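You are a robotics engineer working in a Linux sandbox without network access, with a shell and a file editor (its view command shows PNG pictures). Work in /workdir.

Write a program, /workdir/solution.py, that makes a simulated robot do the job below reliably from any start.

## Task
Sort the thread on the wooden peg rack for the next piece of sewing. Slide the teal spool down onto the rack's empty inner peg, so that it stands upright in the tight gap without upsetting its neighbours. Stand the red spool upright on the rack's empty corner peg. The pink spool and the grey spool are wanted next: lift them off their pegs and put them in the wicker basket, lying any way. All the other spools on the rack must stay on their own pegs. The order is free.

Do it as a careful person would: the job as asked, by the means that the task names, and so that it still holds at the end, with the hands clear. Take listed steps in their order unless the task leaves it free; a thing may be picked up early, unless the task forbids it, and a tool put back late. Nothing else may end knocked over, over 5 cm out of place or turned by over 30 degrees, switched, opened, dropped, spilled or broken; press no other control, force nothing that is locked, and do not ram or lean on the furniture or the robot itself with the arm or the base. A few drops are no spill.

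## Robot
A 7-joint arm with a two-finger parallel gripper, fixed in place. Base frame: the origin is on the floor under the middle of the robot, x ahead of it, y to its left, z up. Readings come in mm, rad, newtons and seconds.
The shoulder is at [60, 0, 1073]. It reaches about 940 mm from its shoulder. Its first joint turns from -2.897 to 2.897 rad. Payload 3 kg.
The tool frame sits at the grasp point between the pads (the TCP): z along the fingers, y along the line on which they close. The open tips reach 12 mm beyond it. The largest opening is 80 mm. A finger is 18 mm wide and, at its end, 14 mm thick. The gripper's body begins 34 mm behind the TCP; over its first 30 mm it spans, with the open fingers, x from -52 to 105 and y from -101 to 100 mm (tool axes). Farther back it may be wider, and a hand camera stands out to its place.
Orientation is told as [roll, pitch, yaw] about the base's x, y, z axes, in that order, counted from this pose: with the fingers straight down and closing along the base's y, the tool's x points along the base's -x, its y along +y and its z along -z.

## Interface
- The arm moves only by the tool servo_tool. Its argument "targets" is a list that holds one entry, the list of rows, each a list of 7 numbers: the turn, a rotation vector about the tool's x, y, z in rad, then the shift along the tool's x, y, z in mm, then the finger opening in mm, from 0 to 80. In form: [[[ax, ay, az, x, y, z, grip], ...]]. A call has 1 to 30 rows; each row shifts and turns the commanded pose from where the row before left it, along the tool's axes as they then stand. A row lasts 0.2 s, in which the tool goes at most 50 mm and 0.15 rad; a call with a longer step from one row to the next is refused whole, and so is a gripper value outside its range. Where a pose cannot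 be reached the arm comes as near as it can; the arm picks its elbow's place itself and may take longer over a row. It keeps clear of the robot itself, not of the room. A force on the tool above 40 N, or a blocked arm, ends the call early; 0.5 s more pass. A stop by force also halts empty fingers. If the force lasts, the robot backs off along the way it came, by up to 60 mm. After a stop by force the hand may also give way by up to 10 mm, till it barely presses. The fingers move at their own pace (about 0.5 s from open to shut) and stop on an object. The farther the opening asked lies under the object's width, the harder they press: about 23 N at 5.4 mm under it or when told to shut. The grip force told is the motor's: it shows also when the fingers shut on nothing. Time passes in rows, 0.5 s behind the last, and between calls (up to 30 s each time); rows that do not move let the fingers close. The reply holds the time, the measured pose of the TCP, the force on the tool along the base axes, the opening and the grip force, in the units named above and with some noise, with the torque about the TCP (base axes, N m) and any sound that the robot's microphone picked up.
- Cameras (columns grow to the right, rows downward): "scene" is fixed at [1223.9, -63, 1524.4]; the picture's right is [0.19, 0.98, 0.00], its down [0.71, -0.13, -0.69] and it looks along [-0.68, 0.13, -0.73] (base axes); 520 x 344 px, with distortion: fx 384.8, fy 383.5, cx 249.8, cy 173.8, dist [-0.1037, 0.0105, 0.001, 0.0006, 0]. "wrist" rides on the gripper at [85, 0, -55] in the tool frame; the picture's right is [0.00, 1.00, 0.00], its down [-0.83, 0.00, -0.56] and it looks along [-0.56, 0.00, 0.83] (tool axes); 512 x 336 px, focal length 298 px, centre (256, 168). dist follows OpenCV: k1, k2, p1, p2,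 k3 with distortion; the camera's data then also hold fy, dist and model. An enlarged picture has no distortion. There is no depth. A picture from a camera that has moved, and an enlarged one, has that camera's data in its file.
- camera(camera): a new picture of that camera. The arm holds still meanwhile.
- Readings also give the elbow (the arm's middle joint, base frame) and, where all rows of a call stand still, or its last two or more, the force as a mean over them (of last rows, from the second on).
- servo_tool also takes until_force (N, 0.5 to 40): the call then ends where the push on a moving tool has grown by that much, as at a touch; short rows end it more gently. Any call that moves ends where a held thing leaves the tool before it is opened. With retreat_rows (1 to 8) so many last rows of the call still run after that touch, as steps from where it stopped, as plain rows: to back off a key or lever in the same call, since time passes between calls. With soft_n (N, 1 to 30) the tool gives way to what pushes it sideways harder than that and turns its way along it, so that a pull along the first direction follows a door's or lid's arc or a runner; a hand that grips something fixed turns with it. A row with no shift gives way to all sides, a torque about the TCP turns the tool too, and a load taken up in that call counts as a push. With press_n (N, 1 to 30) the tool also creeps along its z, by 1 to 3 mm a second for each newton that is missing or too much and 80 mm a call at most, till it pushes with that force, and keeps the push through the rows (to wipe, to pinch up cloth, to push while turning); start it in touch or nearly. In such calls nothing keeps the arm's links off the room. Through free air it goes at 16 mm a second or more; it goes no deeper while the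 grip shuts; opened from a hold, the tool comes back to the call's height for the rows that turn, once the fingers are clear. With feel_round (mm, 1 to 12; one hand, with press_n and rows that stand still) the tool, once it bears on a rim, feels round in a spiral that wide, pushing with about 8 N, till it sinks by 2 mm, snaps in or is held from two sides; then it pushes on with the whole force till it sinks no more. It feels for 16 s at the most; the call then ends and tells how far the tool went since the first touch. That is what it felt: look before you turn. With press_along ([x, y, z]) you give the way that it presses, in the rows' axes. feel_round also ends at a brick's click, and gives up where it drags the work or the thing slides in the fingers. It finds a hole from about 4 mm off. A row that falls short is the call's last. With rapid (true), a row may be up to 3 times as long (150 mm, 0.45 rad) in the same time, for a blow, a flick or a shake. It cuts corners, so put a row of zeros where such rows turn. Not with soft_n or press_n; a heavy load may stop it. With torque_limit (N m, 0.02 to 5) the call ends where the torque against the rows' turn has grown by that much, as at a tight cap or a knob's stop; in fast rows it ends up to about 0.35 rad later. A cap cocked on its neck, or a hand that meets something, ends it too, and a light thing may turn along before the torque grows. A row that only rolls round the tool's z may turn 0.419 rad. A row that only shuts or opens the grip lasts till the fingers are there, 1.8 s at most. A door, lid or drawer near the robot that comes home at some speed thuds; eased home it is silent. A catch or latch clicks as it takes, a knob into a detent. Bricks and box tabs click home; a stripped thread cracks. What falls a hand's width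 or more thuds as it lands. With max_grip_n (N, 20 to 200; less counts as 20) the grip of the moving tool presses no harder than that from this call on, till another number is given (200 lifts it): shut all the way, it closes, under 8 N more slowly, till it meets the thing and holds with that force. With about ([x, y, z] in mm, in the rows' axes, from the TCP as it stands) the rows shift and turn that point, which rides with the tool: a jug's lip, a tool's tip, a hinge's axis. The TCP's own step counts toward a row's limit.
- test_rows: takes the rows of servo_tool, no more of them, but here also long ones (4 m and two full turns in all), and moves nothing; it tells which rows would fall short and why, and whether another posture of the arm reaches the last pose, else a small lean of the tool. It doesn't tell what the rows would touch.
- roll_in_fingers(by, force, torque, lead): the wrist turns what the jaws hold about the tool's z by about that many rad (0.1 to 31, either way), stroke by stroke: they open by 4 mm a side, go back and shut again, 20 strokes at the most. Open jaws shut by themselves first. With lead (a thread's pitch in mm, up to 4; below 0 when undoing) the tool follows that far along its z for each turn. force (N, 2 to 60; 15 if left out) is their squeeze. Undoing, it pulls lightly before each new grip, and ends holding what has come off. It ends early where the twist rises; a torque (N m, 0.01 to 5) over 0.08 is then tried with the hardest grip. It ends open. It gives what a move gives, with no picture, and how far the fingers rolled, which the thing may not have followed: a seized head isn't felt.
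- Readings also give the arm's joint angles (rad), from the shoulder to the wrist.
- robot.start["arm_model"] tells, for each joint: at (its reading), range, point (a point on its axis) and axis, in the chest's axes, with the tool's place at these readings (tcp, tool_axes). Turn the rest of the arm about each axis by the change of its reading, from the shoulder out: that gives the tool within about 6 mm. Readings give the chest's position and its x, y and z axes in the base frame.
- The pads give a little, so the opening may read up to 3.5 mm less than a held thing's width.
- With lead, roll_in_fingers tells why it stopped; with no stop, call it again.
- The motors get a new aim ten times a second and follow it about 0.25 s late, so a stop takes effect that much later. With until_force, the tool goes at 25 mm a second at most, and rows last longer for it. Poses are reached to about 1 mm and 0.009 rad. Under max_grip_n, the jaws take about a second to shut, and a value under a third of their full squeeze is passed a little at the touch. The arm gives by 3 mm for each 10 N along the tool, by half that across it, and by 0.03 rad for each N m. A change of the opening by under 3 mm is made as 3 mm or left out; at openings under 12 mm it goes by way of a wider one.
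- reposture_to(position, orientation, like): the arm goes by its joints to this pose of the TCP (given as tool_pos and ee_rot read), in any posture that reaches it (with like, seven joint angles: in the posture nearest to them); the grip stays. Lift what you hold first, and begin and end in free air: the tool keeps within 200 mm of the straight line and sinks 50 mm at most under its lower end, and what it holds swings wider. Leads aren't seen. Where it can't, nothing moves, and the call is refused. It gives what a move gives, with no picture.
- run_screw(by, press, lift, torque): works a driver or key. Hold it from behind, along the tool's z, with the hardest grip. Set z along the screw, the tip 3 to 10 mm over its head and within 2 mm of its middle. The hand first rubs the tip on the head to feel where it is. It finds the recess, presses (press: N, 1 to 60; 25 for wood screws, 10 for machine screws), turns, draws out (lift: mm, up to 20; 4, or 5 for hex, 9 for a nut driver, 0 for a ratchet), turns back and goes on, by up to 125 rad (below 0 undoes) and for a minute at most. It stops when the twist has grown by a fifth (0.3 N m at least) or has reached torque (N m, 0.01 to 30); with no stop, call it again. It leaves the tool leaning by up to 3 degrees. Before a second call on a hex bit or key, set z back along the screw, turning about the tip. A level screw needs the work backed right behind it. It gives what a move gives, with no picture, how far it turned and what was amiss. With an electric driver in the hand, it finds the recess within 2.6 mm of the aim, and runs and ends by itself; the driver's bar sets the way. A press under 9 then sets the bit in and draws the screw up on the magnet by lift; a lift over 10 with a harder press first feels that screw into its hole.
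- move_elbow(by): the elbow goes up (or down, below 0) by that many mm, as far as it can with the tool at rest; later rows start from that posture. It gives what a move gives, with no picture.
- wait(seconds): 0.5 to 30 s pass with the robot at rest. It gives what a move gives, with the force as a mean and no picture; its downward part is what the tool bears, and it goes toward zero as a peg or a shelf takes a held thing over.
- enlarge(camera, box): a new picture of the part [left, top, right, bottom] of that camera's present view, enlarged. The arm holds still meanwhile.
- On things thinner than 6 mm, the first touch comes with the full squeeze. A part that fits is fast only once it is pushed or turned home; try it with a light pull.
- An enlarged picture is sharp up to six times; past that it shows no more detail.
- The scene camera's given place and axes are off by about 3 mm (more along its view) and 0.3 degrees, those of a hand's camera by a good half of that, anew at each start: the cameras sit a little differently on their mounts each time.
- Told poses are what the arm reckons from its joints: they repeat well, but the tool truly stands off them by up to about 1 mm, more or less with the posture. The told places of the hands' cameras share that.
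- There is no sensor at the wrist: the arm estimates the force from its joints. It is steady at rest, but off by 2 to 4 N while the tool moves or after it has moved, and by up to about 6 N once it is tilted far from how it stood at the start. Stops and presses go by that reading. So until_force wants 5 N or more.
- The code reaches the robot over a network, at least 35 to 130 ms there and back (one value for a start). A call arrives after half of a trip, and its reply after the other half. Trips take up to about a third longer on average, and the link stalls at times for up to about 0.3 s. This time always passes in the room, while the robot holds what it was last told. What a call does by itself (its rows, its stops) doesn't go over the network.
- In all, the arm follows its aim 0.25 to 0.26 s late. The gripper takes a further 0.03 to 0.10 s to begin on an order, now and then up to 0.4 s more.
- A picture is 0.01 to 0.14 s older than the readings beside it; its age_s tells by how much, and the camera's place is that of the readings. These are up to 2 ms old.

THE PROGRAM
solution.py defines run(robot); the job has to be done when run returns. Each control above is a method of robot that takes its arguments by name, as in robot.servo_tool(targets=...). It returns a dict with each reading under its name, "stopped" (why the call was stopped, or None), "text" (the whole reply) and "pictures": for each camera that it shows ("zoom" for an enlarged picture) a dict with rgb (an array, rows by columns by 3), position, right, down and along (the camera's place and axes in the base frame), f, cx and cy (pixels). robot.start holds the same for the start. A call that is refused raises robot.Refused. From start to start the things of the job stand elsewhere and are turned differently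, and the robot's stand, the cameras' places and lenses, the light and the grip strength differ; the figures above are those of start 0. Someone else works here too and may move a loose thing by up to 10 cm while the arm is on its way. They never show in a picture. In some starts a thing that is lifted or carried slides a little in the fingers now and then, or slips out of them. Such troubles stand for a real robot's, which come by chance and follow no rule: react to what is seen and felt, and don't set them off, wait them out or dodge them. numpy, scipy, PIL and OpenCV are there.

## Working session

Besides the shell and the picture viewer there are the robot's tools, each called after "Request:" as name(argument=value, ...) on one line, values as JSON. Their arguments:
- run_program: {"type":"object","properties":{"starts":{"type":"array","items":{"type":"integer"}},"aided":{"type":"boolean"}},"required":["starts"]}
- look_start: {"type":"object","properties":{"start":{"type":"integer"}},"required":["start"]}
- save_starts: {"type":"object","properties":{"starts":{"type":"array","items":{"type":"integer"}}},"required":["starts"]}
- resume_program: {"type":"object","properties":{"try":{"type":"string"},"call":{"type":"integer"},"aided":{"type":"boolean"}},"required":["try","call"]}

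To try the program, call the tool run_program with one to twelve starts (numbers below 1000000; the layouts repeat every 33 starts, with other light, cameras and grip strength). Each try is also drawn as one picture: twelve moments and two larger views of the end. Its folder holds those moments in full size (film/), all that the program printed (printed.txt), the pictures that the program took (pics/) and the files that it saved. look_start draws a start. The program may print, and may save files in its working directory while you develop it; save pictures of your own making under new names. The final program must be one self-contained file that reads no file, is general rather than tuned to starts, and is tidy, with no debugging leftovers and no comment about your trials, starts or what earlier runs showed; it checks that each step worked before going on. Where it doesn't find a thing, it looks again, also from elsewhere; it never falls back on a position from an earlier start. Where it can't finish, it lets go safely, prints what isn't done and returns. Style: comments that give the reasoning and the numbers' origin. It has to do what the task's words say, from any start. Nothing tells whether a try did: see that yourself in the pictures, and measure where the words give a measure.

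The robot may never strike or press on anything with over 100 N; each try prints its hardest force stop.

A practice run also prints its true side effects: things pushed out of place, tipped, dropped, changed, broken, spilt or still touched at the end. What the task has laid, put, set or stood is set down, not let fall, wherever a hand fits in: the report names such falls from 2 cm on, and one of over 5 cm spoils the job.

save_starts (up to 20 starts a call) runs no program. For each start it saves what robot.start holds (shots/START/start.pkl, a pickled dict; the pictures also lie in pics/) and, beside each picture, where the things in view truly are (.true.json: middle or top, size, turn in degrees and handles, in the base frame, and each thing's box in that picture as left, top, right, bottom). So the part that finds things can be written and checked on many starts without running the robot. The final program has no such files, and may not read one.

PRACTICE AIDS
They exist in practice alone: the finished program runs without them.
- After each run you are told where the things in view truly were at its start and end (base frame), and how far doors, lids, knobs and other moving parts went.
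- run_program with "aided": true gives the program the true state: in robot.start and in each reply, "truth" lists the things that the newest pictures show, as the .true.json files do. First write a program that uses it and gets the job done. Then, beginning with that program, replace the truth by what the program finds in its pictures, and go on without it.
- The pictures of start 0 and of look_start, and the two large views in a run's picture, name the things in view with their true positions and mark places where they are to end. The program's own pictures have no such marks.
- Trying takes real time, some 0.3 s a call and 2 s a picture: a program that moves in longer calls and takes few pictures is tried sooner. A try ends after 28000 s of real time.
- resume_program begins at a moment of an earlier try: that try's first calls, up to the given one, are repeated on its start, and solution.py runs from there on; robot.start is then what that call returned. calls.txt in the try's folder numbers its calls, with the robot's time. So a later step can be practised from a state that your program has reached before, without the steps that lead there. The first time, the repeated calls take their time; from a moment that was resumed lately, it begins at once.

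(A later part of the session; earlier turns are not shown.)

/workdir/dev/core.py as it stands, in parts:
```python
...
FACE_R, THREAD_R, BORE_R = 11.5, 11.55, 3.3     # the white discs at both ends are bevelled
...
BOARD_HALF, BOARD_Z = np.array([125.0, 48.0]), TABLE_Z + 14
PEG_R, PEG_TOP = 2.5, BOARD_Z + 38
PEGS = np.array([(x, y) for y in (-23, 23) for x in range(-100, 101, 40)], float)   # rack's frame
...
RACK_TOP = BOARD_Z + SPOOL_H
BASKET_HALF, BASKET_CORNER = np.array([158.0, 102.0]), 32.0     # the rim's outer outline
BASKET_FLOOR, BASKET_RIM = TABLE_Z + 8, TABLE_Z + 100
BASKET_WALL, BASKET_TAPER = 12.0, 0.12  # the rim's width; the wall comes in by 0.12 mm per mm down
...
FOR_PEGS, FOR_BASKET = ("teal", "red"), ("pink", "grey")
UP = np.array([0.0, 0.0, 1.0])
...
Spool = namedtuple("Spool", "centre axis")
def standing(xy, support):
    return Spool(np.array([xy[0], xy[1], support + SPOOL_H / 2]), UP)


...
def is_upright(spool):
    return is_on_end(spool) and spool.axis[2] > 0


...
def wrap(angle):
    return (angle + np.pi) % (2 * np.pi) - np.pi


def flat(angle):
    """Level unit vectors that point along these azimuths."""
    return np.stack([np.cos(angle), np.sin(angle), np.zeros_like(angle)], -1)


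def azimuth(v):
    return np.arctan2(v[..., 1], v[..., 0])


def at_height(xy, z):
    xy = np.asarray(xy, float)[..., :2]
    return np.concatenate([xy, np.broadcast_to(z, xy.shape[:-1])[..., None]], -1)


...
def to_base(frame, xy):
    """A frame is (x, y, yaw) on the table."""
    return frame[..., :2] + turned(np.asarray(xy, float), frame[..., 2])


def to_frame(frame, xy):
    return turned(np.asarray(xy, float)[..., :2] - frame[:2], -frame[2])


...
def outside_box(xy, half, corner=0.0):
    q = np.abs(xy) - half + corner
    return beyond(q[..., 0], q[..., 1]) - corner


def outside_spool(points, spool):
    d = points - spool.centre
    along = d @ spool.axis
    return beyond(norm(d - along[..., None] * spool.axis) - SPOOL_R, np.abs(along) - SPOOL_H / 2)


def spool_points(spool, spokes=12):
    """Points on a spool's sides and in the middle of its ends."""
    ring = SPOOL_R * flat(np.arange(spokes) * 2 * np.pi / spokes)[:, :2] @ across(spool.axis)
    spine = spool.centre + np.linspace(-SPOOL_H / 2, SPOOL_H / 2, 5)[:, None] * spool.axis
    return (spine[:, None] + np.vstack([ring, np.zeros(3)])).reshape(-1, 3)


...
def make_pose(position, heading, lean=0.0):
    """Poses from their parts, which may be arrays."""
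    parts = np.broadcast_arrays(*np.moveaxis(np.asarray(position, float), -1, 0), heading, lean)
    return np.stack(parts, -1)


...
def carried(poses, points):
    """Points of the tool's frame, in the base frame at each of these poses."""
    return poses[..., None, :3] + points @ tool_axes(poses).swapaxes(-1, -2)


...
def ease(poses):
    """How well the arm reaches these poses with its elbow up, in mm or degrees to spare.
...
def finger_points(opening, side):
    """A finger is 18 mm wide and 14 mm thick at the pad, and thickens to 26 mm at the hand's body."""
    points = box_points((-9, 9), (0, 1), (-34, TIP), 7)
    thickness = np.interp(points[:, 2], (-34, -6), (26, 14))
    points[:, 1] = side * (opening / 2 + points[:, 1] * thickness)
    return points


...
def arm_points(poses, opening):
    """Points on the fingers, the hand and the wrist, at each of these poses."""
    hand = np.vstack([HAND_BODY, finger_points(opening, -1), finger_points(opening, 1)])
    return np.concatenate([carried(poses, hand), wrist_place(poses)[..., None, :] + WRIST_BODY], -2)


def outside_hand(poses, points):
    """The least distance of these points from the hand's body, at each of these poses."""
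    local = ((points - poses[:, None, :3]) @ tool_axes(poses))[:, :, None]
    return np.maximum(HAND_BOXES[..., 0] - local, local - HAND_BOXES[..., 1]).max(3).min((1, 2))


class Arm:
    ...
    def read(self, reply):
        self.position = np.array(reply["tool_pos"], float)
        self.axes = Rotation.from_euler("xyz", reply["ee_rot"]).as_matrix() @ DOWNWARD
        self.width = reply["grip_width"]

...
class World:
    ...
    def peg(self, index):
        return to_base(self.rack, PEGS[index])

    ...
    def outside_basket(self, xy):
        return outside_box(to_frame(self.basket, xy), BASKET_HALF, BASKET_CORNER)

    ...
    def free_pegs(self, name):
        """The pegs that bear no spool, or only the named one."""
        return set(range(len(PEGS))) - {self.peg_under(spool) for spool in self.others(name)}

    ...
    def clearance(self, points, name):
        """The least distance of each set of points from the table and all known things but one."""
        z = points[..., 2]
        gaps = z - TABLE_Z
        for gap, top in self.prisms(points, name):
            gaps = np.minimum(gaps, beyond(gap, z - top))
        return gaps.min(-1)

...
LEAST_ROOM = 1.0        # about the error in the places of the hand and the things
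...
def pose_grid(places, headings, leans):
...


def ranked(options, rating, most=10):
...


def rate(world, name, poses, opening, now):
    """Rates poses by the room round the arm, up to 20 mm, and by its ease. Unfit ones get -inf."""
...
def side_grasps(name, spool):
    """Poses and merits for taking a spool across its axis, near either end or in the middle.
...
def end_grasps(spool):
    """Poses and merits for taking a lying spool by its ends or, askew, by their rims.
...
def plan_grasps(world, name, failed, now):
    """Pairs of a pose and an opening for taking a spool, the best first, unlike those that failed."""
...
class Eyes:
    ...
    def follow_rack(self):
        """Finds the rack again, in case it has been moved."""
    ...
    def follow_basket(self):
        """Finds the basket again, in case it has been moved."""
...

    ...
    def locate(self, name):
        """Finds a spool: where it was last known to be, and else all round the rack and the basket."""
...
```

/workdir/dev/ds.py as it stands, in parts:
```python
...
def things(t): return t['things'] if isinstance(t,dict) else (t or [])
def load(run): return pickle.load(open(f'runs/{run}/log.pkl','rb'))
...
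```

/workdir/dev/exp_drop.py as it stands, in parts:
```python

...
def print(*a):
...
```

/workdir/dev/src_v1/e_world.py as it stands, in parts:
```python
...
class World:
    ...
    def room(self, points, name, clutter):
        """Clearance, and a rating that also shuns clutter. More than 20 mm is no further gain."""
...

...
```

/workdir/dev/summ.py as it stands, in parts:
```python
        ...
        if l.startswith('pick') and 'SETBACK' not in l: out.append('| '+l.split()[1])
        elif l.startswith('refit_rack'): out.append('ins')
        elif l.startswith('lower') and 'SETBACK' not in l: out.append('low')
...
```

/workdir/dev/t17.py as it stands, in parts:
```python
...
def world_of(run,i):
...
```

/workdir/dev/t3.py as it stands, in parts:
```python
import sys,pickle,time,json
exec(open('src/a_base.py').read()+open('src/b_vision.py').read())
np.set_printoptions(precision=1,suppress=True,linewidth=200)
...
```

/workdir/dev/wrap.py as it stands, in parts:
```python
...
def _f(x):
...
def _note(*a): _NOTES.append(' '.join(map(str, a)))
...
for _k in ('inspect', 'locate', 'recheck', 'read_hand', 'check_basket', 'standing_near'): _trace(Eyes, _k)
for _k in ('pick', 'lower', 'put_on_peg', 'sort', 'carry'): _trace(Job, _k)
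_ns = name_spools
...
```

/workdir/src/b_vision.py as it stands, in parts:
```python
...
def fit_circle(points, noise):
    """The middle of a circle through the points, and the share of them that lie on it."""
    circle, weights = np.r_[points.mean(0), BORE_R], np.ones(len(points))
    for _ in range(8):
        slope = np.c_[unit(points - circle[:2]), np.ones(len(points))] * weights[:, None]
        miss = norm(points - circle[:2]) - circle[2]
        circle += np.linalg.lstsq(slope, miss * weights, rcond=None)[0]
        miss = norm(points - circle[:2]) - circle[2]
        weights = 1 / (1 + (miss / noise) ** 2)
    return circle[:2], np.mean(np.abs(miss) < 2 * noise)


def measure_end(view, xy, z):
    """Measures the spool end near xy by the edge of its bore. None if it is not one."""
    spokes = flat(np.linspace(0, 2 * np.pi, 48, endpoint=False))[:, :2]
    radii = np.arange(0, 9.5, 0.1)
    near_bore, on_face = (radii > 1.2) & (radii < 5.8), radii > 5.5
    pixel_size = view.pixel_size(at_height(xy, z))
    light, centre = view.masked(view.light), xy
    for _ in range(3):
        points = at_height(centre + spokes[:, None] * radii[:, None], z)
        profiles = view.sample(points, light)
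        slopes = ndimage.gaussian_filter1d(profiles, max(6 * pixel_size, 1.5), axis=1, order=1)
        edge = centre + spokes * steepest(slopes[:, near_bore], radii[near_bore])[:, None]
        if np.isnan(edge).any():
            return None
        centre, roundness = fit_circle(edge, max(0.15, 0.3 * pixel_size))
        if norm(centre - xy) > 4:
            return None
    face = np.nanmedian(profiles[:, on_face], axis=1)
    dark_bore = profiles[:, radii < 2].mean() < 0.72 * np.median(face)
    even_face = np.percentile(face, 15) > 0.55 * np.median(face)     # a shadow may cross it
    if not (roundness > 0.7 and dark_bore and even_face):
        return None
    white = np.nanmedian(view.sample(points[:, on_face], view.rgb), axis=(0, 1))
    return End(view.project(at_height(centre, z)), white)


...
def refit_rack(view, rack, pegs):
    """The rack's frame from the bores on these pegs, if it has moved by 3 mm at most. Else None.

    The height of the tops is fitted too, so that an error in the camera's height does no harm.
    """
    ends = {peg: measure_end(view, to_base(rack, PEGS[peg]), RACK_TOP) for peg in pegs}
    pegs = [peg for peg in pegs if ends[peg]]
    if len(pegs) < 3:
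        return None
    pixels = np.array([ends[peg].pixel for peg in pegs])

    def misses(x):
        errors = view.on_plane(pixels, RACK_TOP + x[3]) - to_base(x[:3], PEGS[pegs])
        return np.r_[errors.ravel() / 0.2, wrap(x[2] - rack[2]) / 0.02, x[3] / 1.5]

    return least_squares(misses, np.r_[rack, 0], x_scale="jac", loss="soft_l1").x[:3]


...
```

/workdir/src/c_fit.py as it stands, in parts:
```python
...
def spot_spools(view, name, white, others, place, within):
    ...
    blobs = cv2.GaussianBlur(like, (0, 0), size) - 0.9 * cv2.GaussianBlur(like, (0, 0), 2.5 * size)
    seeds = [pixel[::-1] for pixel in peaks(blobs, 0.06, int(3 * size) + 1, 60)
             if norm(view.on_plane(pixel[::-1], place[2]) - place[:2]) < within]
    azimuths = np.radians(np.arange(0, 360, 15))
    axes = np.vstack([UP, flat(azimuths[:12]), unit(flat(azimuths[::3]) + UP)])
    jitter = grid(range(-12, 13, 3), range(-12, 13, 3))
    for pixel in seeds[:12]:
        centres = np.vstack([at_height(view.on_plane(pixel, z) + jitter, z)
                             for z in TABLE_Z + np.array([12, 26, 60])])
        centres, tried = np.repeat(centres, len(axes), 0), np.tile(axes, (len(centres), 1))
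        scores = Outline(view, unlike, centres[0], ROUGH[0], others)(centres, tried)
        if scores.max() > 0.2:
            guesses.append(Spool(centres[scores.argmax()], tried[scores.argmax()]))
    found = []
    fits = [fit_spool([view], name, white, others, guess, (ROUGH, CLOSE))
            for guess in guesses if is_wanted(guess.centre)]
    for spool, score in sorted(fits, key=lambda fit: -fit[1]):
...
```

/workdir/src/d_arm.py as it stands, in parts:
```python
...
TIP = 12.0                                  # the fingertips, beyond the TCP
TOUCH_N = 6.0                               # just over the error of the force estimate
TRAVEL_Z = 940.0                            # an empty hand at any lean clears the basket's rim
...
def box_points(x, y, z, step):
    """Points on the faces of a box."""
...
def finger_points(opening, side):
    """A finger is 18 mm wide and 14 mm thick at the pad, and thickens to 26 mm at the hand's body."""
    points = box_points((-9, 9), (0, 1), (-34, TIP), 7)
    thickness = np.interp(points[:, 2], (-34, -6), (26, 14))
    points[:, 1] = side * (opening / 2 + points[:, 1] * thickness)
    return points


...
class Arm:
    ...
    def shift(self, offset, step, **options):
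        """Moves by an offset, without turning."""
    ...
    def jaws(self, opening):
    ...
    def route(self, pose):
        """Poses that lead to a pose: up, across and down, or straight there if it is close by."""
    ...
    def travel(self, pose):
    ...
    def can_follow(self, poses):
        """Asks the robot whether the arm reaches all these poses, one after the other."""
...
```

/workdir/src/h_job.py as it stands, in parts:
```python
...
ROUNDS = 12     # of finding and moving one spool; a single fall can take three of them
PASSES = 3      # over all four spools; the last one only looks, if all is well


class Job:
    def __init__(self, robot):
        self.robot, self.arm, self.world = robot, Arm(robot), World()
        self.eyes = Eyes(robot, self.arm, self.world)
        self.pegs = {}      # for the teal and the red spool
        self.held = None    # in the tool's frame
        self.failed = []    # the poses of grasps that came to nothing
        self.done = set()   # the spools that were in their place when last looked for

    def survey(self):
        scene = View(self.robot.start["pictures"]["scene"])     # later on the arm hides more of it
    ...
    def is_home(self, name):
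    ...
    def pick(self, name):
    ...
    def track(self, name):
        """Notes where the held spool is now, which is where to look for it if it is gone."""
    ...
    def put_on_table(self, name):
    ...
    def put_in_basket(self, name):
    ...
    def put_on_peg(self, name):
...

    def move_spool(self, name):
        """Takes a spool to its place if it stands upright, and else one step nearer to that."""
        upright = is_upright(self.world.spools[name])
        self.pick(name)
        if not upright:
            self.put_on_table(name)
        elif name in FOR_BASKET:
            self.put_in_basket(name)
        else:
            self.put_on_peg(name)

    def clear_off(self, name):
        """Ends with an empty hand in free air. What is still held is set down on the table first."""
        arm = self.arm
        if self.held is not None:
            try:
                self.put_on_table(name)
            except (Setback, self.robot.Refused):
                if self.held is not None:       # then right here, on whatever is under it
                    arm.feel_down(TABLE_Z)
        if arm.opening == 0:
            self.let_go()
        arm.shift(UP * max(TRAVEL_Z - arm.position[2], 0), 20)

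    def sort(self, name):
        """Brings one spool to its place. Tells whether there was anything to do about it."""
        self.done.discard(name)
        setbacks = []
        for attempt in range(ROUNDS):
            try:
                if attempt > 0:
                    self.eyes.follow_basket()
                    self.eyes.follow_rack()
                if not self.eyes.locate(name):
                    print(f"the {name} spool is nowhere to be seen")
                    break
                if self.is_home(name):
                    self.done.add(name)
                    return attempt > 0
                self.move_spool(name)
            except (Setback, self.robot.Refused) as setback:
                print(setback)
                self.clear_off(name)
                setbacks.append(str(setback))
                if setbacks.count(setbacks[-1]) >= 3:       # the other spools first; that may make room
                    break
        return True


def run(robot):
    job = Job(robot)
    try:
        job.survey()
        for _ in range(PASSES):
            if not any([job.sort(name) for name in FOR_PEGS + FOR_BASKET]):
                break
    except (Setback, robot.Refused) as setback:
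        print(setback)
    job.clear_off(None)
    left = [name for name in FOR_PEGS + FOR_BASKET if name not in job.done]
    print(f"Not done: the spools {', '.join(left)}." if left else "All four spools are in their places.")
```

```bash
cd /workdir; python3 - <<'P'
def sub(f,a,b):
    s=open(f).read(); assert s.count(a)==1,(f,a,s.count(a)); open(f,'w').write(s.replace(a,b))
b='src/b_vision.py'
sub(b,'''    """The middle of a circle through the points, and the share of them that lie on it."""''','''    """The middle and radius of a circle through the points, and the share of them that lie on it."""''')
sub(b,"    return circle[:2], np.mean(np.abs(miss) < 2 * noise)","    return circle[:2], circle[2], np.mean(np.abs(miss) < 2 * noise)")
sub(b,"        centre, roundness = fit_circle(edge, max(0.15, 0.3 * pixel_size))","        centre, radius, roundness = fit_circle(edge, max(0.15, 0.3 * pixel_size))")
sub(b,'''    if not (roundness > 0.7 and dark_bore and even_face):
''','''    # Blur only narrows a bore. One that looks too wide is nearer, as on top of another spool.
    if not (roundness > 0.7 and radius < 1.2 * BORE_R and dark_bore and even_face):
''')
sub(b,'''    ends = {peg: measure_end(view, to_base(rack, PEGS[peg]), RACK_TOP) for peg in pegs}
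    pegs = [peg for peg in pegs if ends[peg]]
    if len(pegs) < 3:
        return None
''','''    ends = {peg: measure_end(view, to_base(rack, PEGS[peg]), RACK_TOP) for peg in pegs}
    pegs = [peg for peg in pegs if ends[peg]]
    if not pegs:
        return None
''')
sub('src/c_fit.py',"TABLE_Z + np.array([12, 26, 60])","TABLE_Z + np.array([12, 26, 75])")
P
cat > dev/t18.py <<'P'
exec(open('dev/t17.py').read().split("if __name__")[0])
from multiprocessing import Pool
def job(a):
    run,i,sp=a; w=world_of(run,i); now=make_pose([500,300,900],3.0); w.spools.pop('teal',None)
    w.spools['red']=standing(w.peg(6),BOARD_Z); w.spools['teal']=standing(w.peg(3),BOARD_Z)
    w.spools['pink']=sp; t=time.time(); g=plan_grasps(w,'pink',[],now)
    return (g[0] if len(g) else None), time.time()-t
if __name__=='__main__':
  ims=[]
  for run in sys.argv[1:]:
    rng=np.random.default_rng(0)
    w=world_of(run,14)
    im=np.full((600,600,3),255,np.uint8); P=lambda xy:tuple(((to_frame(w.rack,xy)+[260,180])*2).astype(int).tolist())
    for o in PEGS: cv2.circle(im,P(to_base(w.rack,o)),24,(150,150,150),1)
    cv2.polylines(im,[np.array([P(to_base(w.rack,BOARD_HALF*k)) for k in([1,1],[1,-1],[-1,-1],[-1,1])])],True,0)
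    cv2.polylines(im,[np.array([P(to_base(w.basket,BASKET_HALF*k)) for k in([1,1],[1,-1],[-1,-1],[-1,1])])],True,0)
    S=[]
    while len(S)<24:
        xy=to_base(w.rack,[rng.uniform(-230,-60),rng.uniform(-130,70)]); a=rng.uniform(0,6.28)
        sp=Spool(at_height(xy,761.5),flat(np.array(a))); pts=spool_points(sp)
        gap=min(outside_box(to_frame(w.rack,pts),BOARD_HALF).min(),w.outside_basket(pts).min()+9)
        if 0<gap<(6 if rng.random()<0.7 else 30): S.append(sp)
    R=Pool(2).map(job,[(run,14,s) for s in S]); res=[]
    for sp,(g,t) in zip(S,R):
        kind='none' if g is None else 'ends' if g[1]>50.5 else 'side'; res.append(kind); xy=sp.centre[:2]
        cv2.line(im,P(xy-24*sp.axis[:2]),P(xy+24*sp.axis[:2]),dict(none=(0,0,255),ends=(255,0,0),side=(0,170,0))[kind],2)
        if g is not None: cv2.circle(im,P(g[0][:2]),4,(0,0,0),1); cv2.line(im,P(g[0][:2]),P(xy),(0,0,0),1)
    print(run,{k:res.count(k) for k in set(res)},'%.1fs'%np.mean([r[1] for r in R])); ims.append(im)
  cv2.imwrite('dev/t.png',np.hstack(ims))
P
dev/build.sh dev/exp_drop.py; OMP_NUM_THREADS=1 python3 dev/t18.py 025_start44 025_start43
```

```text
1832 lines
025_start44 {'ends': 3, 'side': 3, 'none': 18} 3.9s
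025_start43 {'ends': 5, 'side': 10, 'none': 9} 3.8s
```

View /workdir/dev/t.png

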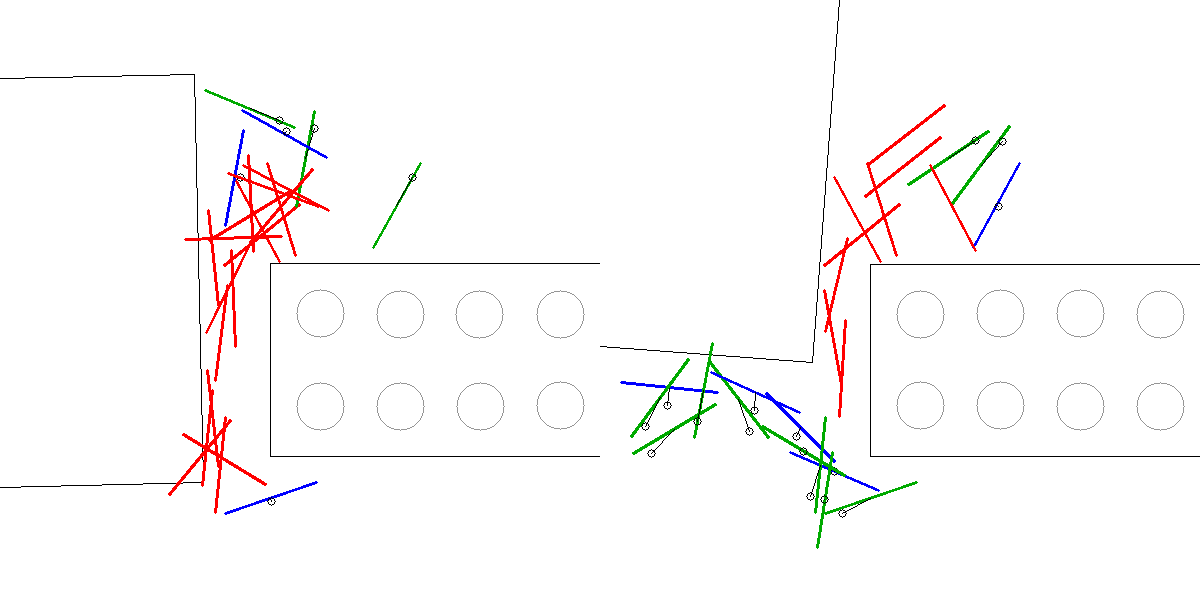

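```bash
cd /workdir; sed -e 's/w.spools\[.pink.\]=sp;/w.spools["pink"]=sp; w.basket=w.basket-float(__import__("os").environ["SH"])*flat(w.rack[2]);/' dev/t18.py > dev/t25.py; for s in 42 80; do SH=$s OMP_NUM_THREADS=1 python3 dev/t25.py 025_start44 025_start43; cp dev/t.png dev/t_$s.png; done; python3 -c "
import cv2,numpy as np
cv2.imwrite('dev/t.png',np.vstack([cv2.imread('dev/t_42.png')[80:],cv2.imread('dev/t_80.png')[80:]]))"; python3 - <<'P'
exec(open('/workdir/dev/ds.py').read())
out=[]
for run in sorted(glob.glob('runs/01[6-9]_*')+glob.glob('runs/02[0-2]_*')):
    L=load(run[5:]); e=L[-1]
    if e['basket'] is not None: out.append((int(run.split('start')[1]),*np.round(to_frame(e['rack'],e['basket'])+[283,0]).astype(int).tolist(),round(np.degrees(wrap(2*(e['basket'][2]-e['rack'][2]))/2))))
print(sorted(set(out),key=lambda o:-o[1]))
P
```

```text
025_start44 {'side': 11, 'ends': 13} 4.1s
025_start43 {'side': 17, 'ends': 7} 3.9s
025_start44 {'side': 15, 'ends': 9} 3.7s
025_start43 {'side': 19, 'ends': 5} 3.2s
[(10, -21, -114, 4), (11, -36, -37, -1), (15, -47, -109, 9), (30, -48, -56, -3), (16, -49, -31, 4), (12, -63, -87, 3), (17, -63, -71, -5), (18, -64, -84, -6), (7, -66, -76, 3), (17, -66, -69, -5), (7, -66, -76, 2), (24, -76, -61, -2), (9, -103, -114, -1), (25, -104, -58, 0), (31, -105, -59, -1), (21, -105, -54, -1), (29, -106, -59, -1), (23, -106, -54, -1), (14, -107, -58, -1), (27, -107, -53, -2), (32, -107, -60, 0), (13, -108, -60, -1), (22, -148, -70, 9), (28, -158, -84, 9), (20, -196, -69, 3), (26, -206, -107, -3), (19, -311, -94, 14)]
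```

View /workdir/dev/t.png

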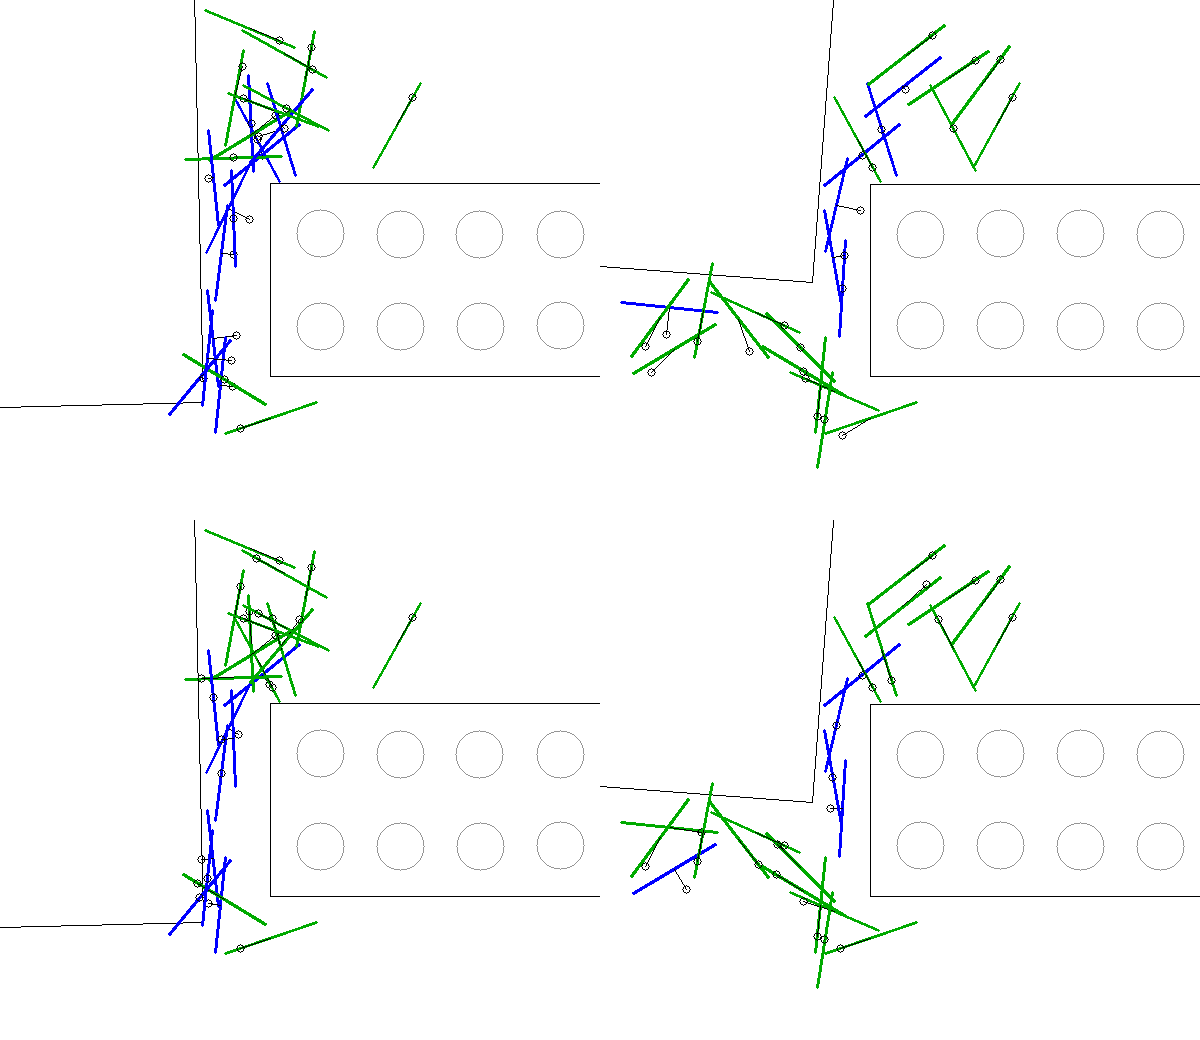

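```bash
cd /workdir; python3 - <<'P'
def sub(f,a,b):
    s=open(f).read(); assert s.count(a)==1,(f,a,s.count(a)); open(f,'w').write(s.replace(a,b))
h='src/h_job.py'
s=open(h).read()
a=s.index('    def move_spool(self, name):'); b=s.index('    def clear_off(')
s=s[:a]+'''    def put_down(self, name, upright):
        """Takes a spool to its place if it stood upright, and else one step nearer to that."""
        if not upright:
            self.put_on_table(name)
        elif name in FOR_BASKET:
            self.put_in_basket(name)
        else:
            self.put_on_peg(name)

    def make_room(self, name):
        """Eases the basket away from a spool at its foot, just once. Tells whether it did."""
        arm, world = self.arm, self.world
        centre = world.spools[name].centre
        if self.basket_pushed or not -BASKET_WALL < world.outside_basket(centre) < 80:
            return False
        # The fingers' sides push on the middle of the rim's nearer end, so that it does not turn.
        away = -flat(world.basket[2]) * np.sign(to_frame(world.basket, centre)[0])
        start = at_height(world.basket, BASKET_RIM - 2) - away * (BASKET_HALF[0] + FINGER_HALF + 10)
        poses = pose_grid(start, azimuth(away) + np.array([0, np.pi]), 0.0)
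        for pose in ranked(poses, rate(world, name, poses, 12, arm.pose)):
            if arm.can_follow(arm.route(pose)):
                self.basket_pushed, arm.opening = True, 12
                arm.travel(pose)
                arm.shift(away * (10 + BASKET_PUSH), 4, until_force=20)
                arm.shift(30 * UP - 15 * away, 8)
                return True
        return False

'''+s[b:]
a=s.index('        setbacks = []'); b=s.index('\n\ndef run(')
s=s[:a]+'''        misses = 0      # rounds since the spool was last in the hand
        for attempt in range(ROUNDS):
            misses += 1
            if misses > 6:      # the other spools first; that may make room
                break
            try:
                if attempt > 0:
                    self.eyes.follow_basket()
                    self.eyes.follow_rack()
                if not self.eyes.locate(name):
                    print(f"the {name} spool is nowhere to be seen")
                    break
                if self.is_home(name):
                    self.done.add(name)
                    return attempt > 0
                if misses > 2 and self.make_room(name):
                    continue
                upright = is_upright(self.world.spools[name])
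                self.pick(name)
                misses = 0
                self.put_down(name, upright)
            except (Setback, self.robot.Refused) as setback:
                print(setback)
                self.clear_off(name)
        return True
'''+s[b:]
s=s.replace('''PASSES = 3      # over all four spools; the last one only looks, if all is well
''','''PASSES = 3      # over all four spools; the last one only looks, if all is well
BASKET_PUSH = 38.0      # makes room for the hand's housing, and is well within the 50 mm allowed
''').replace('''        self.done = set()   # the spools that were in their place when last looked for
''','''        self.done = set()   # the spools that were in their place when last looked for
        self.basket_pushed = False
''')
open(h,'w').write(s)
d='src/d_arm.py'
sub(d,'''TOUCH_N =''','''FINGER_HALF = 9.0                           # of a finger's width
TOUCH_N =''')
sub(d,'''    """A finger is 18 mm wide and 14 mm thick at the pad, and thickens to 26 mm at the hand's body."""
    points = box_points((-9, 9), (0, 1), (-34, TIP), 7)''','''    """A finger is 14 mm thick at the pad, and thickens to 26 mm at the hand's body."""
    points = box_points((-FINGER_HALF, FINGER_HALF), (0, 1), (-34, TIP), 7)''')
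P
sed -i "s/for _k in ('pick', 'lower', 'put_on_peg', 'sort', 'carry')/for _k in ('pick', 'lower', 'put_on_peg', 'sort', 'carry', 'make_room')/" dev/wrap.py
sed -i "s/        elif l.startswith('refit_rack')/        elif l.startswith('make_room') and 'True' in l: out.append('PUSH')\n        elif l.startswith('refit_rack')/" dev/summ.py
cat > dev/exp_slot.py <<'P'

# practice only: the first carry of the red, pink and grey spool lets go of it over the slot by the basket
_dropped = {'teal'}; _RNG = []
def _carry(self, name, plan, hover):
    arm, w = self.arm, self.world
    if name in _dropped: return _carry0(self, name, plan, hover)
    if not _RNG: _RNG.append(np.random.default_rng(int(abs(w.rack[0]) * 1000)))
    r = _RNG[0]; _dropped.add(name)
    xy = to_base(w.rack, (r.uniform(-145, -105) if name != 'pink' else r.uniform(-140, -125), r.uniform(-70, 30)))
    arm.shift(UP * 90, 15); arm.travel(make_pose(at_height(xy, 885), arm.pose[3], r.uniform(-0.3, 0.3))); self.track(name)
    _note('DROP', name, _f(to_frame(w.rack, arm.position)), arm.position[2])
    arm.jaws(arm.width + 8); arm.jaws(0); self.track(name)
    return _carry0(self, name, plan, hover)
_carry0 = Job.carry; Job.carry = _carry
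def print(*a):
    if 'slipped' not in str(a[0]): _sys.stdout.write(' '.join(map(str, a)) + '\n')
P
dev/build.sh dev/exp_slot.py
```

```text
1850 lines
```

Request:
run_program(starts=[43,44,48,49], aided=true)

```text
start 43: the program ran to its end; ended at 970 s after 684 calls; force stops 0; side effects: none; picture: runs/026_start43/film.png
truly, at the start (base frame, mm): thread spool middle [619.0, 497.0, 774.0], turned -20.0 degrees; front free rack peg top [380.0, 517.0, 764.0], turned 0.0 degrees; thread spool middle [336.0, 390.0, 774.0], turned 94.0 degrees; back free rack peg top [260.0, 563.0, 764.0], turned 0.0 degrees; thread spool middle [260.0, 517.0, 788.0], turned -120.0 degrees; sewing basket middle [53.0, 428.0, 800.0], turned -175.0 degrees; thread spool middle [460.0, 517.0, 788.0], turned 80.0 degrees; thread spool middle [340.0, 517.0, 788.0], turned -40.0 degrees; thread spool middle [420.0, 517.0, 788.0], turned 40.0 degrees; thread spool middle [104.0, 420.0, 782.0], turned 95.0 degrees; thread spool middle [32.0, 441.0, 782.0], turned 142.0 degrees; thread spool middle [300.0, 517.0, 788.0], turned -80.0 degrees
truly, at the end (base frame, mm): thread spool middle [381.0, 518.0, 788.0], turned 19.0 degrees; front free rack peg top [381.0, 517.0, 764.0], turned 0.0 degrees; thread spool middle [262.0, 563.0, 788.0], turned 17.0 degrees; back free rack peg top [261.0, 563.0, 764.0], turned 0.0 degrees; thread spool middle [8.0, 376.0, 782.0], turned 97.0 degrees; sewing basket middle [13.0, 427.0, 800.0], turned -176.0 degrees; thread spool middle [33.0, 473.0, 782.0], turned -179.0 degrees; thread spool middle [341.0, 517.0, 788.0], turned -40.0 degrees; thread spool middle [421.0, 517.0, 788.0], turned 40.0 degrees; thread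 spool middle [-7.0, 441.0, 782.0], turned 141.0 degrees; thread spool middle [65.0, 419.0, 782.0], turned 94.0 degrees; tailors chalk middle [84.0, 658.0, 753.0], turned 25.0 degrees; thread spool middle [301.0, 517.0, 788.0], turned -80.0 degrees; thread spool middle [301.0, 563.0, 788.0], turned 40.0 degrees; stubby screwdriver middle [-210.0, 638.0, 766.0], turned 172.0 degrees; thread spool middle [341.0, 563.0, 788.0], turned 80.0 degrees
truly, parts that move: speed pedal turns from 0 (shut) to 8 (open) degrees: -0 at the start, -0 to -0 on the way, -0 at the end; pattern dial turns from 0 (shut) to 280 (open) degrees: 0 at the start, 0 to 0 on the way, 0 at the end; length dial turns from 0 (shut) to 220 (open) degrees: 110 at the start, 110 to 110 on the way, 110 at the end
the hand does not fit round the grey spool
the hand does not fit round the grey spool
All four spools are in their places.

start 44: the program ran to its end; ended at 1894 s after 1357 calls; force stops 0; side effects: none; picture: runs/026_start44/film.png
truly, at the start (base frame, mm): thread spool middle [555.0, 469.0, 774.0], turned -42.0 degrees; front free rack peg top [430.0, 567.0, 764.0], turned 0.0 degrees; thread spool middle [309.0, 435.0, 774.0], turned -180.0 degrees; back free rack peg top [310.0, 613.0, 764.0], turned 0.0 degrees; thread spool middle [310.0, 567.0, 788.0], turned -120.0 degrees; sewing basket middle [90.0, 552.0, 800.0], turned 179.0 degrees; thread spool middle [510.0, 567.0, 788.0], turned 80.0 degrees; thread spool middle [390.0, 567.0, 788.0], turned -40.0 degrees; thread spool middle [470.0, 567.0, 788.0], turned 40.0 degrees; thread spool middle [350.0, 567.0, 788.0], turned -80.0 degrees; thread spool middle [350.0, 613.0, 788.0], turned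 40.0 degrees; thread spool middle [390.0, 613.0, 788.0], turned 80.0 degrees
truly, at the end (base frame, mm): thread spool middle [431.0, 568.0, 788.0], turned -92.0 degrees; front free rack peg top [431.0, 567.0, 764.0], turned 0.0 degrees; thread spool middle [312.0, 614.0, 788.0], turned 153.0 degrees; back free rack peg top [311.0, 614.0, 764.0], turned 0.0 degrees; thread spool middle [259.0, 568.0, 761.0], turned -13.0 degrees; sewing basket middle [52.0, 553.0, 800.0], turned 179.0 degrees; thread spool middle [251.0, 638.0, 761.0], turned 51.0 degrees; thread spool middle [391.0, 567.0, 788.0], turned -40.0 degrees; thread spool middle [471.0, 567.0, 788.0], turned 40.0 degrees; empty bobbin middle [-14.0, 837.0, 760.0], turned 93.0 degrees; stubby screwdriver middle [-160.0, 688.0, 766.0], turned 172.0 degrees; thread spool middle [33.0, 569.0, 782.0], turned 136.0 degrees; empty bobbin middle [24.0, 834.0, 760.0], turned 124.0 degrees; bobbin middle [62.0, 831.0, 760.0], turned 155.0 degrees; lint brush middle [-156.0, 740.0, 753.0], turned 14.0 degrees; bobbin tray middle [25.0, 850.0, 754.0], turned -4.0 degrees
truly, parts that move: speed pedal turns from 0 (shut) to 8 (open) degrees: -0 at the start, -0 to -0 on the way, -0 at the end; pattern dial turns from 0 (shut) to 280 (open) degrees: 0 at the start, 0 to 0 on the way, 0 at the end; length dial turns from 0 (shut) to 220 (open) degrees: 110 at the start, 110 to 110 on the way, 110 at the end; reverse lever slides from 0 (shut) to 11 (open) mm: -0 at the start, -0 to -0 on the way, -0 at the end
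the hand does not fit round the pink spool
the hand does not fit round the pink spool
the hand does not fit round the pink spool
the hand does not fit round the pink spool
the hand does not fit round the pink spool
the hand does not fit round the grey spool
the hand does not fit round the grey spool
the hand does not fit round the grey spool
the hand does not fit round the grey spool
the hand does not fit round the grey spool
the hand does not fit round the grey spool
the hand does not fit round the pink spool
the hand does not fit round the pink spool
the hand does not fit round the pink spool
the hand does not fit round the pink spool
the hand does not fit round the pink spool
the hand does not fit round the pink spool
the hand does not fit round the grey spool
the hand does not fit round the grey spool
the hand does not fit round the grey spool
the hand does not fit round the grey spool
the hand does not fit round the grey spool
the hand does not fit round the grey spool
the hand does not fit round the pink spool
the hand does not fit round the pink spool
the hand does not fit round the pink spool
the hand does not fit round the pink spool
the hand does not fit round the pink spool
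the hand does not fit round the pink spool
the hand does not fit round the grey spool
the hand does not fit round the grey spool
the hand does not fit round the grey spool
the hand does not fit round the grey spool
the hand does not fit round the grey spool
the hand does not fit round the grey spool
Not done: the spools pink, grey.

start 48: the program ran to its end; ended at 1014 s after 696 calls; force stops 0; side effects: none; picture: runs/026_start48/film.png
truly, at the start (base frame, mm): thread spool middle [611.0, 488.0, 774.0], turned 87.0 degrees; front free rack peg top [430.0, 617.0, 764.0], turned 0.0 degrees; thread spool middle [458.0, 557.0, 774.0], turned 35.0 degrees; back free rack peg top [310.0, 663.0, 764.0], turned 0.0 degrees; thread spool middle [310.0, 617.0, 788.0], turned -120.0 degrees; sewing basket middle [81.0, 531.0, 800.0], turned -171.0 degrees; thread spool middle [510.0, 617.0, 788.0], turned 80.0 degrees; thread spool middle [390.0, 617.0, 788.0], turned -40.0 degrees; thread spool middle [470.0, 617.0, 788.0], turned 40.0 degrees
truly, at the end (base frame, mm): thread spool middle [430.0, 617.0, 788.0], turned 37.0 degrees; front free rack peg top [431.0, 617.0, 764.0], turned 0.0 degrees; thread spool middle [311.0, 664.0, 788.0], turned 178.0 degrees; back free rack peg top [311.0, 663.0, 764.0], turned 0.0 degrees; thread spool middle [81.0, 483.0, 782.0], turned 77.0 degrees; sewing basket middle [81.0, 531.0, 800.0], turned -171.0 degrees; thread spool middle [109.0, 557.0, 782.0], turned -83.0 degrees; thread spool middle [390.0, 617.0, 788.0], turned -40.0 degrees; thread spool middle [470.0, 617.0, 788.0], turned 40.0 degrees; thread spool middle [132.0, 527.0, 782.0], turned 99.0 degrees; thread spool middle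 [59.0, 543.0, 782.0], turned 146.0 degrees; tailors chalk middle [139.0, 755.0, 753.0], turned 26.0 degrees; thread spool middle [350.0, 618.0, 788.0], turned -80.0 degrees; thread spool middle [351.0, 663.0, 788.0], turned 40.0 degrees; thread spool middle [391.0, 663.0, 788.0], turned 80.0 degrees; thread rack middle [411.0, 640.0, 776.0], turned 0.0 degrees
truly, parts that move: speed pedal turns from 0 (shut) to 8 (open) degrees: -0 at the start, -0 to -0 on the way, -0 at the end; length dial turns from 0 (shut) to 220 (open) degrees: 110 at the start, 110 to 110 on the way, 110 at the end; pattern dial turns from 0 (shut) to 280 (open) degrees: 0 at the start, 0 to 0 on the way, 0 at the end
All four spools are in their places.

start 49: the program ran to its end; ended at 664 s after 446 calls; force stops 0; side effects: none; picture: runs/026_start49/film.png
truly, at the start (base frame, mm): thread spool middle [669.0, 467.0, 774.0], turned -168.0 degrees; front free rack peg top [430.0, 567.0, 764.0], turned 0.0 degrees; thread spool middle [435.0, 501.0, 774.0], turned -110.0 degrees; thread spool middle [310.0, 567.0, 788.0], turned -120.0 degrees; sewing basket middle [76.0, 560.0, 800.0], turned -176.0 degrees; thread spool middle [510.0, 567.0, 788.0], turned 80.0 degrees; thread spool middle [390.0, 567.0, 788.0], turned -40.0 degrees; thread spool middle [470.0, 567.0, 788.0], turned 40.0 degrees; thread spool middle [55.0, 574.0, 782.0], turned 141.0 degrees; thread spool middle [127.0, 551.0, 782.0], turned 94.0 degrees; stubby screwdriver middle [-160.0, 688.0, 766.0], turned 172.0 degrees; tailors chalk middle [134.0, 708.0, 753.0], turned 25.0 degrees
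truly, at the end (base frame, mm): thread spool middle [431.0, 567.0, 788.0], turned -117.0 degrees; front free rack peg top [430.0, 567.0, 764.0], turned 0.0 degrees; thread spool middle [310.0, 613.0, 788.0], turned 108.0 degrees; back free rack peg top [310.0, 613.0, 764.0], turned 0.0 degrees; thread spool middle [71.0, 513.0, 782.0], turned -39.0 degrees; sewing basket middle [76.0, 560.0, 800.0], turned -176.0 degrees; thread spool middle [107.0, 586.0, 782.0], turned -54.0 degrees; thread spool middle [390.0, 567.0, 788.0], turned -40.0 degrees; thread spool middle [470.0, 567.0, 788.0], turned 40.0 degrees; thread spool middle [127.0, 551.0, 782.0], turned 94.0 degrees; thread spool middle [55.0, 574.0, 782.0], turned 141.0 degrees; tailors chalk middle [134.0, 708.0, 753.0], turned 25.0 degrees; thread spool middle [350.0, 567.0, 788.0], turned -80.0 degrees; thread spool middle [350.0, 613.0, 788.0], turned 40.0 degrees; speed pedal middle [280.0, 779.0, 779.0], turned to -0.0 degrees (shut 0.0, open 8.0); bobbin middle [62.0, 831.0, 760.0], turned 155.0 degrees
truly, parts that move: speed pedal turns from 0 (shut) to 8 (open) degrees: -0 at the start, -0 to -0 on the way, -0 at the end
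All four spools are in their places.
```

```bash
cd /workdir; python3 dev/summ.py runs/026* | sed 's/!slipped out of the fin/D/g'; grep -n "^make_room" -B5 runs/026_start44/notes.txt | head -8 | cut -c1-150;  grep "^inspect \(pink\|grey\)" runs/026_start44/notes.txt | cut -d'>' -f2 | sed -n '2,5p;$p'; cat > dev/t26.py <<'P'
exec(open('dev/t17.py').read().split("if __name__")[0])
run=sys.argv[1]; name=sys.argv[2]; L=load(run)
i=[k for k,e in enumerate(L) if e['name']!=name and name in e['spools']][-1]
w=world_of(run,i); now=make_pose([500,300,900],3.0)
sp=w.spools[name]; print(sp, to_frame(w.rack,sp.centre), w.outside_basket(sp.centre), {k:s.centre for k,s in w.spools.items() if isinstance(k,str)})
for (poses,merit),width in ((side_grasps(name,sp),24),(end_grasps(sp),48)):
    for gap in (14,4):
        fingers = carried(poses, np.vstack([finger_points(width + gap, side) for side in (-1, 1)]))
        fits = outside_spool(fingers, sp).min(1) > LEAST_ROOM
        P=poses[fits]; room=w.clearance(arm_points(P,width+gap),name); pegs = at_height(w.peg(list(w.free_pegs(name))), PEG_TOP); oh=outside_hand(P,pegs); e=ease(P)
        s=np.minimum(room,oh); k=np.argsort(-np.where(e>0,s,-99))[:2]
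        for j in k: print(width,gap,P[j,:3],np.degrees(P[j,3:]),'room',room[j].round(1),'peg',oh[j].round(1),'ease',e[j].round())
P
python3 dev/t26.py 026_start44 pink; python3 dev/t26.py 026_start44 grey
```

```text
026_start43 F7 | teal ins | red D | red D | red low | red D | red low | red D | red low | red slid(5,0.02) ins | pink ? | pink low | pink low | pink low | grey !the hand does not fit  PUSH ? | grey low ? ? ? ? | grey low | grey low
026_start44 F4 | teal ins | red D | red low | red D | red ins | pink !the hand does not fit  PUSH !the hand does not fit  | grey !the hand does not fit  ? ? ? ? ? ? ? !the hand does not fit  ? t ? ? t !the hand does not fit  ? t ? t ? t ? t ? ? ? ? ? ? ? ? ? ? ? ? ? !the hand does not fit  ? t !the hand does not fit 
026_start48 F4 | teal ins | red D | red low | red low | red ins | pink | pink low | pink low | pink low | grey ? ? ? ? ? ? ? ? ? ? ? ? ? ? ? t ? t ? | grey low | grey low | grey low
026_start49 F4 | teal ins | red D | red slid(4,0.02) ins | pink | pink D | pink low | pink low | pink low | grey ? | grey D | grey low | grey low | grey low
287-inspect pink S([258.7 567.5 761.4] [-0.222, -0.975, 0.017]) -> S([258.7 567.6 761.6] [-0.227, -0.974, 0.021]) 
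288-locate pink -> True 
289-  #241 mv sort/make_room/travel/follow/send 313.5 [269.3, 549.9, 847.8] F [-0.4, 0.0, 0.8] g 12.0 0.1 
290-  #242 mv sort/make_room/shift/send 316.7 [221.8, 550.7, 848.0] F [0.8, -1.3, -0.5] g 12.0 0.7 
291-  #243 mv sort/make_room/shift/send 318.3 [236.4, 550.7, 877.6] F [0.9, 0.0, -1.3] g 12.0 0.0 
292:make_room pink -> True 
--
305-  #259 PIC 77 sort/locate/inspect/look_at/look_from/look
 S([258.9 567.6 761.5] [-0.227, -0.974, 0.008]) 
 S([258.7 567.5 761.4] [-0.222, -0.975, 0.017]) 
 S([258.7 567.6 761.6] [-0.227, -0.974, 0.021]) 
 S([258.5 567.8 761.6] [-0.228, -0.973, 0.02]) 
 S([-20.8 861.8 745.3] [0.362, 0.287, 0.887]) 2.2s
Spool(centre=array([259.2, 568.2, 762.1]), axis=array([-0.2, -1. ,  0. ])) [-151.7  -24.5] 46.9938343376011 {'teal': array([430.3, 568.6, 788. ]), 'red': array([311. , 615.3, 788. ]), 'pink': array([259.2, 568.2, 762.1])}
24 14 [255.8 552.7 768.3] [-83.4  -7.5] room -6.4 peg 1.9 ease 44.0
24 14 [255.9 552.7 770.3] [-83.4  -7.5] room -6.5 peg 3.9 ease 45.0
24 4 [259.3 568.4 773.1] [-103.4    0. ] room -7.8 peg 5.1 ease 57.0
24 4 [259.3 568.4 773.1] [76.6  0. ] room -7.8 peg 5.1 ease 4.0
48 14 [259.2 568.2 781.1] [166.6   0. ] room -1.9 peg 15.1 ease 16.0
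48 14 [265.1 566.8 781.1] [166.6   0. ] room -2.5 peg 15.1 ease 16.0
48 4 [259.2 568.2 781.1] [166.6   0. ] room -1.9 peg 15.1 ease 16.0
48 4 [265.1 566.8 781.1] [166.6   0. ] room -2.5 peg 15.1 ease 16.0
Spool(centre=array([252.3, 638.6, 763.2]), axis=array([ 0.8, -0.6,  0. ])) [-159.2   45.9] 41.31487994735171 {'grey': array([252.3, 638.6, 763.2]), 'teal': array([430.4, 568.5, 788. ]), 'red': array([311.2, 615.2, 788. ])}
24 14 [265.  629.1 774.4] [-18.4  -7.5] room -3.0 peg 27.3 ease 65.0
24 14 [264.8 628.7 769.4] [-18.4   0. ] room -3.3 peg 26.8 ease 64.0
24 4 [264.7 628.8 774.4] [-38.4  22.5] room -7.7 peg 48.5 ease 79.0
24 4 [264.7 628.8 774.4] [-38.4   0. ] room -7.7 peg 18.4 ease 64.0
48 14 [254.1 639.  769.9] [ 11.6 -15. ] room 1.1 peg 7.1 ease 72.0
48 14 [255.5 639.8 775.7] [ 21.6 -15. ] room -1.3 peg 2.0 ease 61.0
48 4 [254.1 639.  769.9] [ 11.6 -15. ] room 1.1 peg 7.1 ease 72.0
48 4 [259.8 648.  776.2] [51.6  0. ] room -1.8 peg 8.2 ease 31.0
```

```bash
cd /workdir; for r in 48 43; do awk '/DROP grey/{f=1} f' runs/026_start$r/notes.txt | grep "PIC.*locate\|^inspect\|^spot_spools\|    fit" | sed 's/\[[0-9. ,]*\] -> ((/-> ((/; s/sort\/locate\///; s/look_at.look_from.look//' | cut -c1-150 | head -$((r==48?14:30)); echo; done; python3 - <<'P'
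exec(open('/workdir/dev/ds.py').read())
L=load('026_start48')
for i,e in enumerate(L):
    if e['name']=='grey' and 'inspect' in e['tag']:
        s=[t for t in things(e['truth']) if t['name']=='thread spool' and t.get('tilt',0)>5]
        if s: print(i,s); break
P
```

```text
  #320 PIC 88 inspect/
spot_spools grey -> ((0.34, S([196.6 686.3 769. ] [-0.085, -0.493, 0.866])), (0.28, S([261.4 560.6 851.9] [-0.072, 0.915, 0.397]))) 
  #323 PIC 89 inspect/
  #324 PIC 90 inspect/zoom/look
  #327 PIC 91 inspect/
  #328 PIC 92 inspect/zoom/look
    fit (S([191.9 703.  749.5] [0.34, -0.223, 0.914]), 0.22)
  #331 PIC 93 inspect/
  #332 PIC 94 inspect/zoom/look
  #335 PIC 95 inspect/
  #336 PIC 96 inspect/zoom/look
    fit (S([242.3 574.2 806.1] [-0.176, 0.899, 0.401]), 0.17)
inspect grey S([295.8 627.  788. ] [0.0, 0.0, 1.0]) -> None 2.3s
  #339 PIC 97 guesses/

  #437 PIC 121 inspect/
spot_spools grey -> ((0.74, S([218.2 528.7 761.4] [0.139, 0.99, 0.019])), (0.26, S([163.7 519.9 834.6] [0.845, 0.494, -0.203])), (0.26, S([143.8 546.6
  #440 PIC 122 inspect/
  #441 PIC 123 inspect/zoom/look
  #444 PIC 124 inspect/
  #445 PIC 125 inspect/zoom/look
    fit (S([218.2 527.9 761.8] [0.141, 0.99, -0.008]), 0.68)
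inspect grey S([218.9 493.7 774. ] [0.0, 0.0, 1.0]) -> S([218.2 527.9 761.8] [-0.141, -0.99, 0.008]) 
  #455 PIC 128 inspect/
spot_spools grey -> ((0.65, S([218.4 529.9 759.7] [0.126, 0.992, 0.023])), (0.26, S([165.9 525.4 821.9] [0.951, 0.283, -0.12]))) 
  #458 PIC 129 inspect/
  #459 PIC 130 inspect/zoom/look
  #462 PIC 131 inspect/
  #463 PIC 132 inspect/zoom/look
    fit (S([218.2 527.6 761.5] [0.138, 0.99, -0.007]), 0.64)
inspect grey S([218.2 527.9 761.8] [-0.141, -0.99, 0.008]) -> S([218.2 527.6 761.5] [-0.138, -0.99, 0.007]) 
  #473 PIC 135 inspect/
spot_spools grey -> ((0.37, S([217.8 514.9 775.3] [0.205, 0.805, 0.557])), (0.26, S([167.  520.2 827.1] [0.053, 0.065, 0.996]))) 
  #476 PIC 136 inspect/
  #477 PIC 137 inspect/zoom/look
  #480 PIC 138 inspect/
  #481 PIC 139 inspect/zoom/look
    fit (S([218.1 527.9 761.7] [0.138, 0.99, -0.007]), 0.65)
inspect grey S([218.2 527.6 761.5] [-0.138, -0.99, 0.007]) -> S([218.1 527.9 761.7] [-0.138, -0.99, 0.007]) 
  #494 PIC 142 inspect/
spot_spools grey -> ((0.37, S([219.7 533.7 764.8] [0.105, -0.039, 0.994])), (0.31, S([215.1 466.3 848.1] [0.406, -0.405, 0.82])), (0.25, S([170.3 435.
  #497 PIC 143 inspect/
  #498 PIC 144 inspect/zoom/look
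  #502 PIC 145 inspect/
  #503 PIC 146 inspect/zoom/look

88 [{'name': 'thread spool', 'centre': [180.0, 701.0, 761.0], 'size': [24.0, 24.0, 48.0], 'yaw': 58.0, 'tilt': 90, 'foot_top_z': [745.0, 777.0]}]
```

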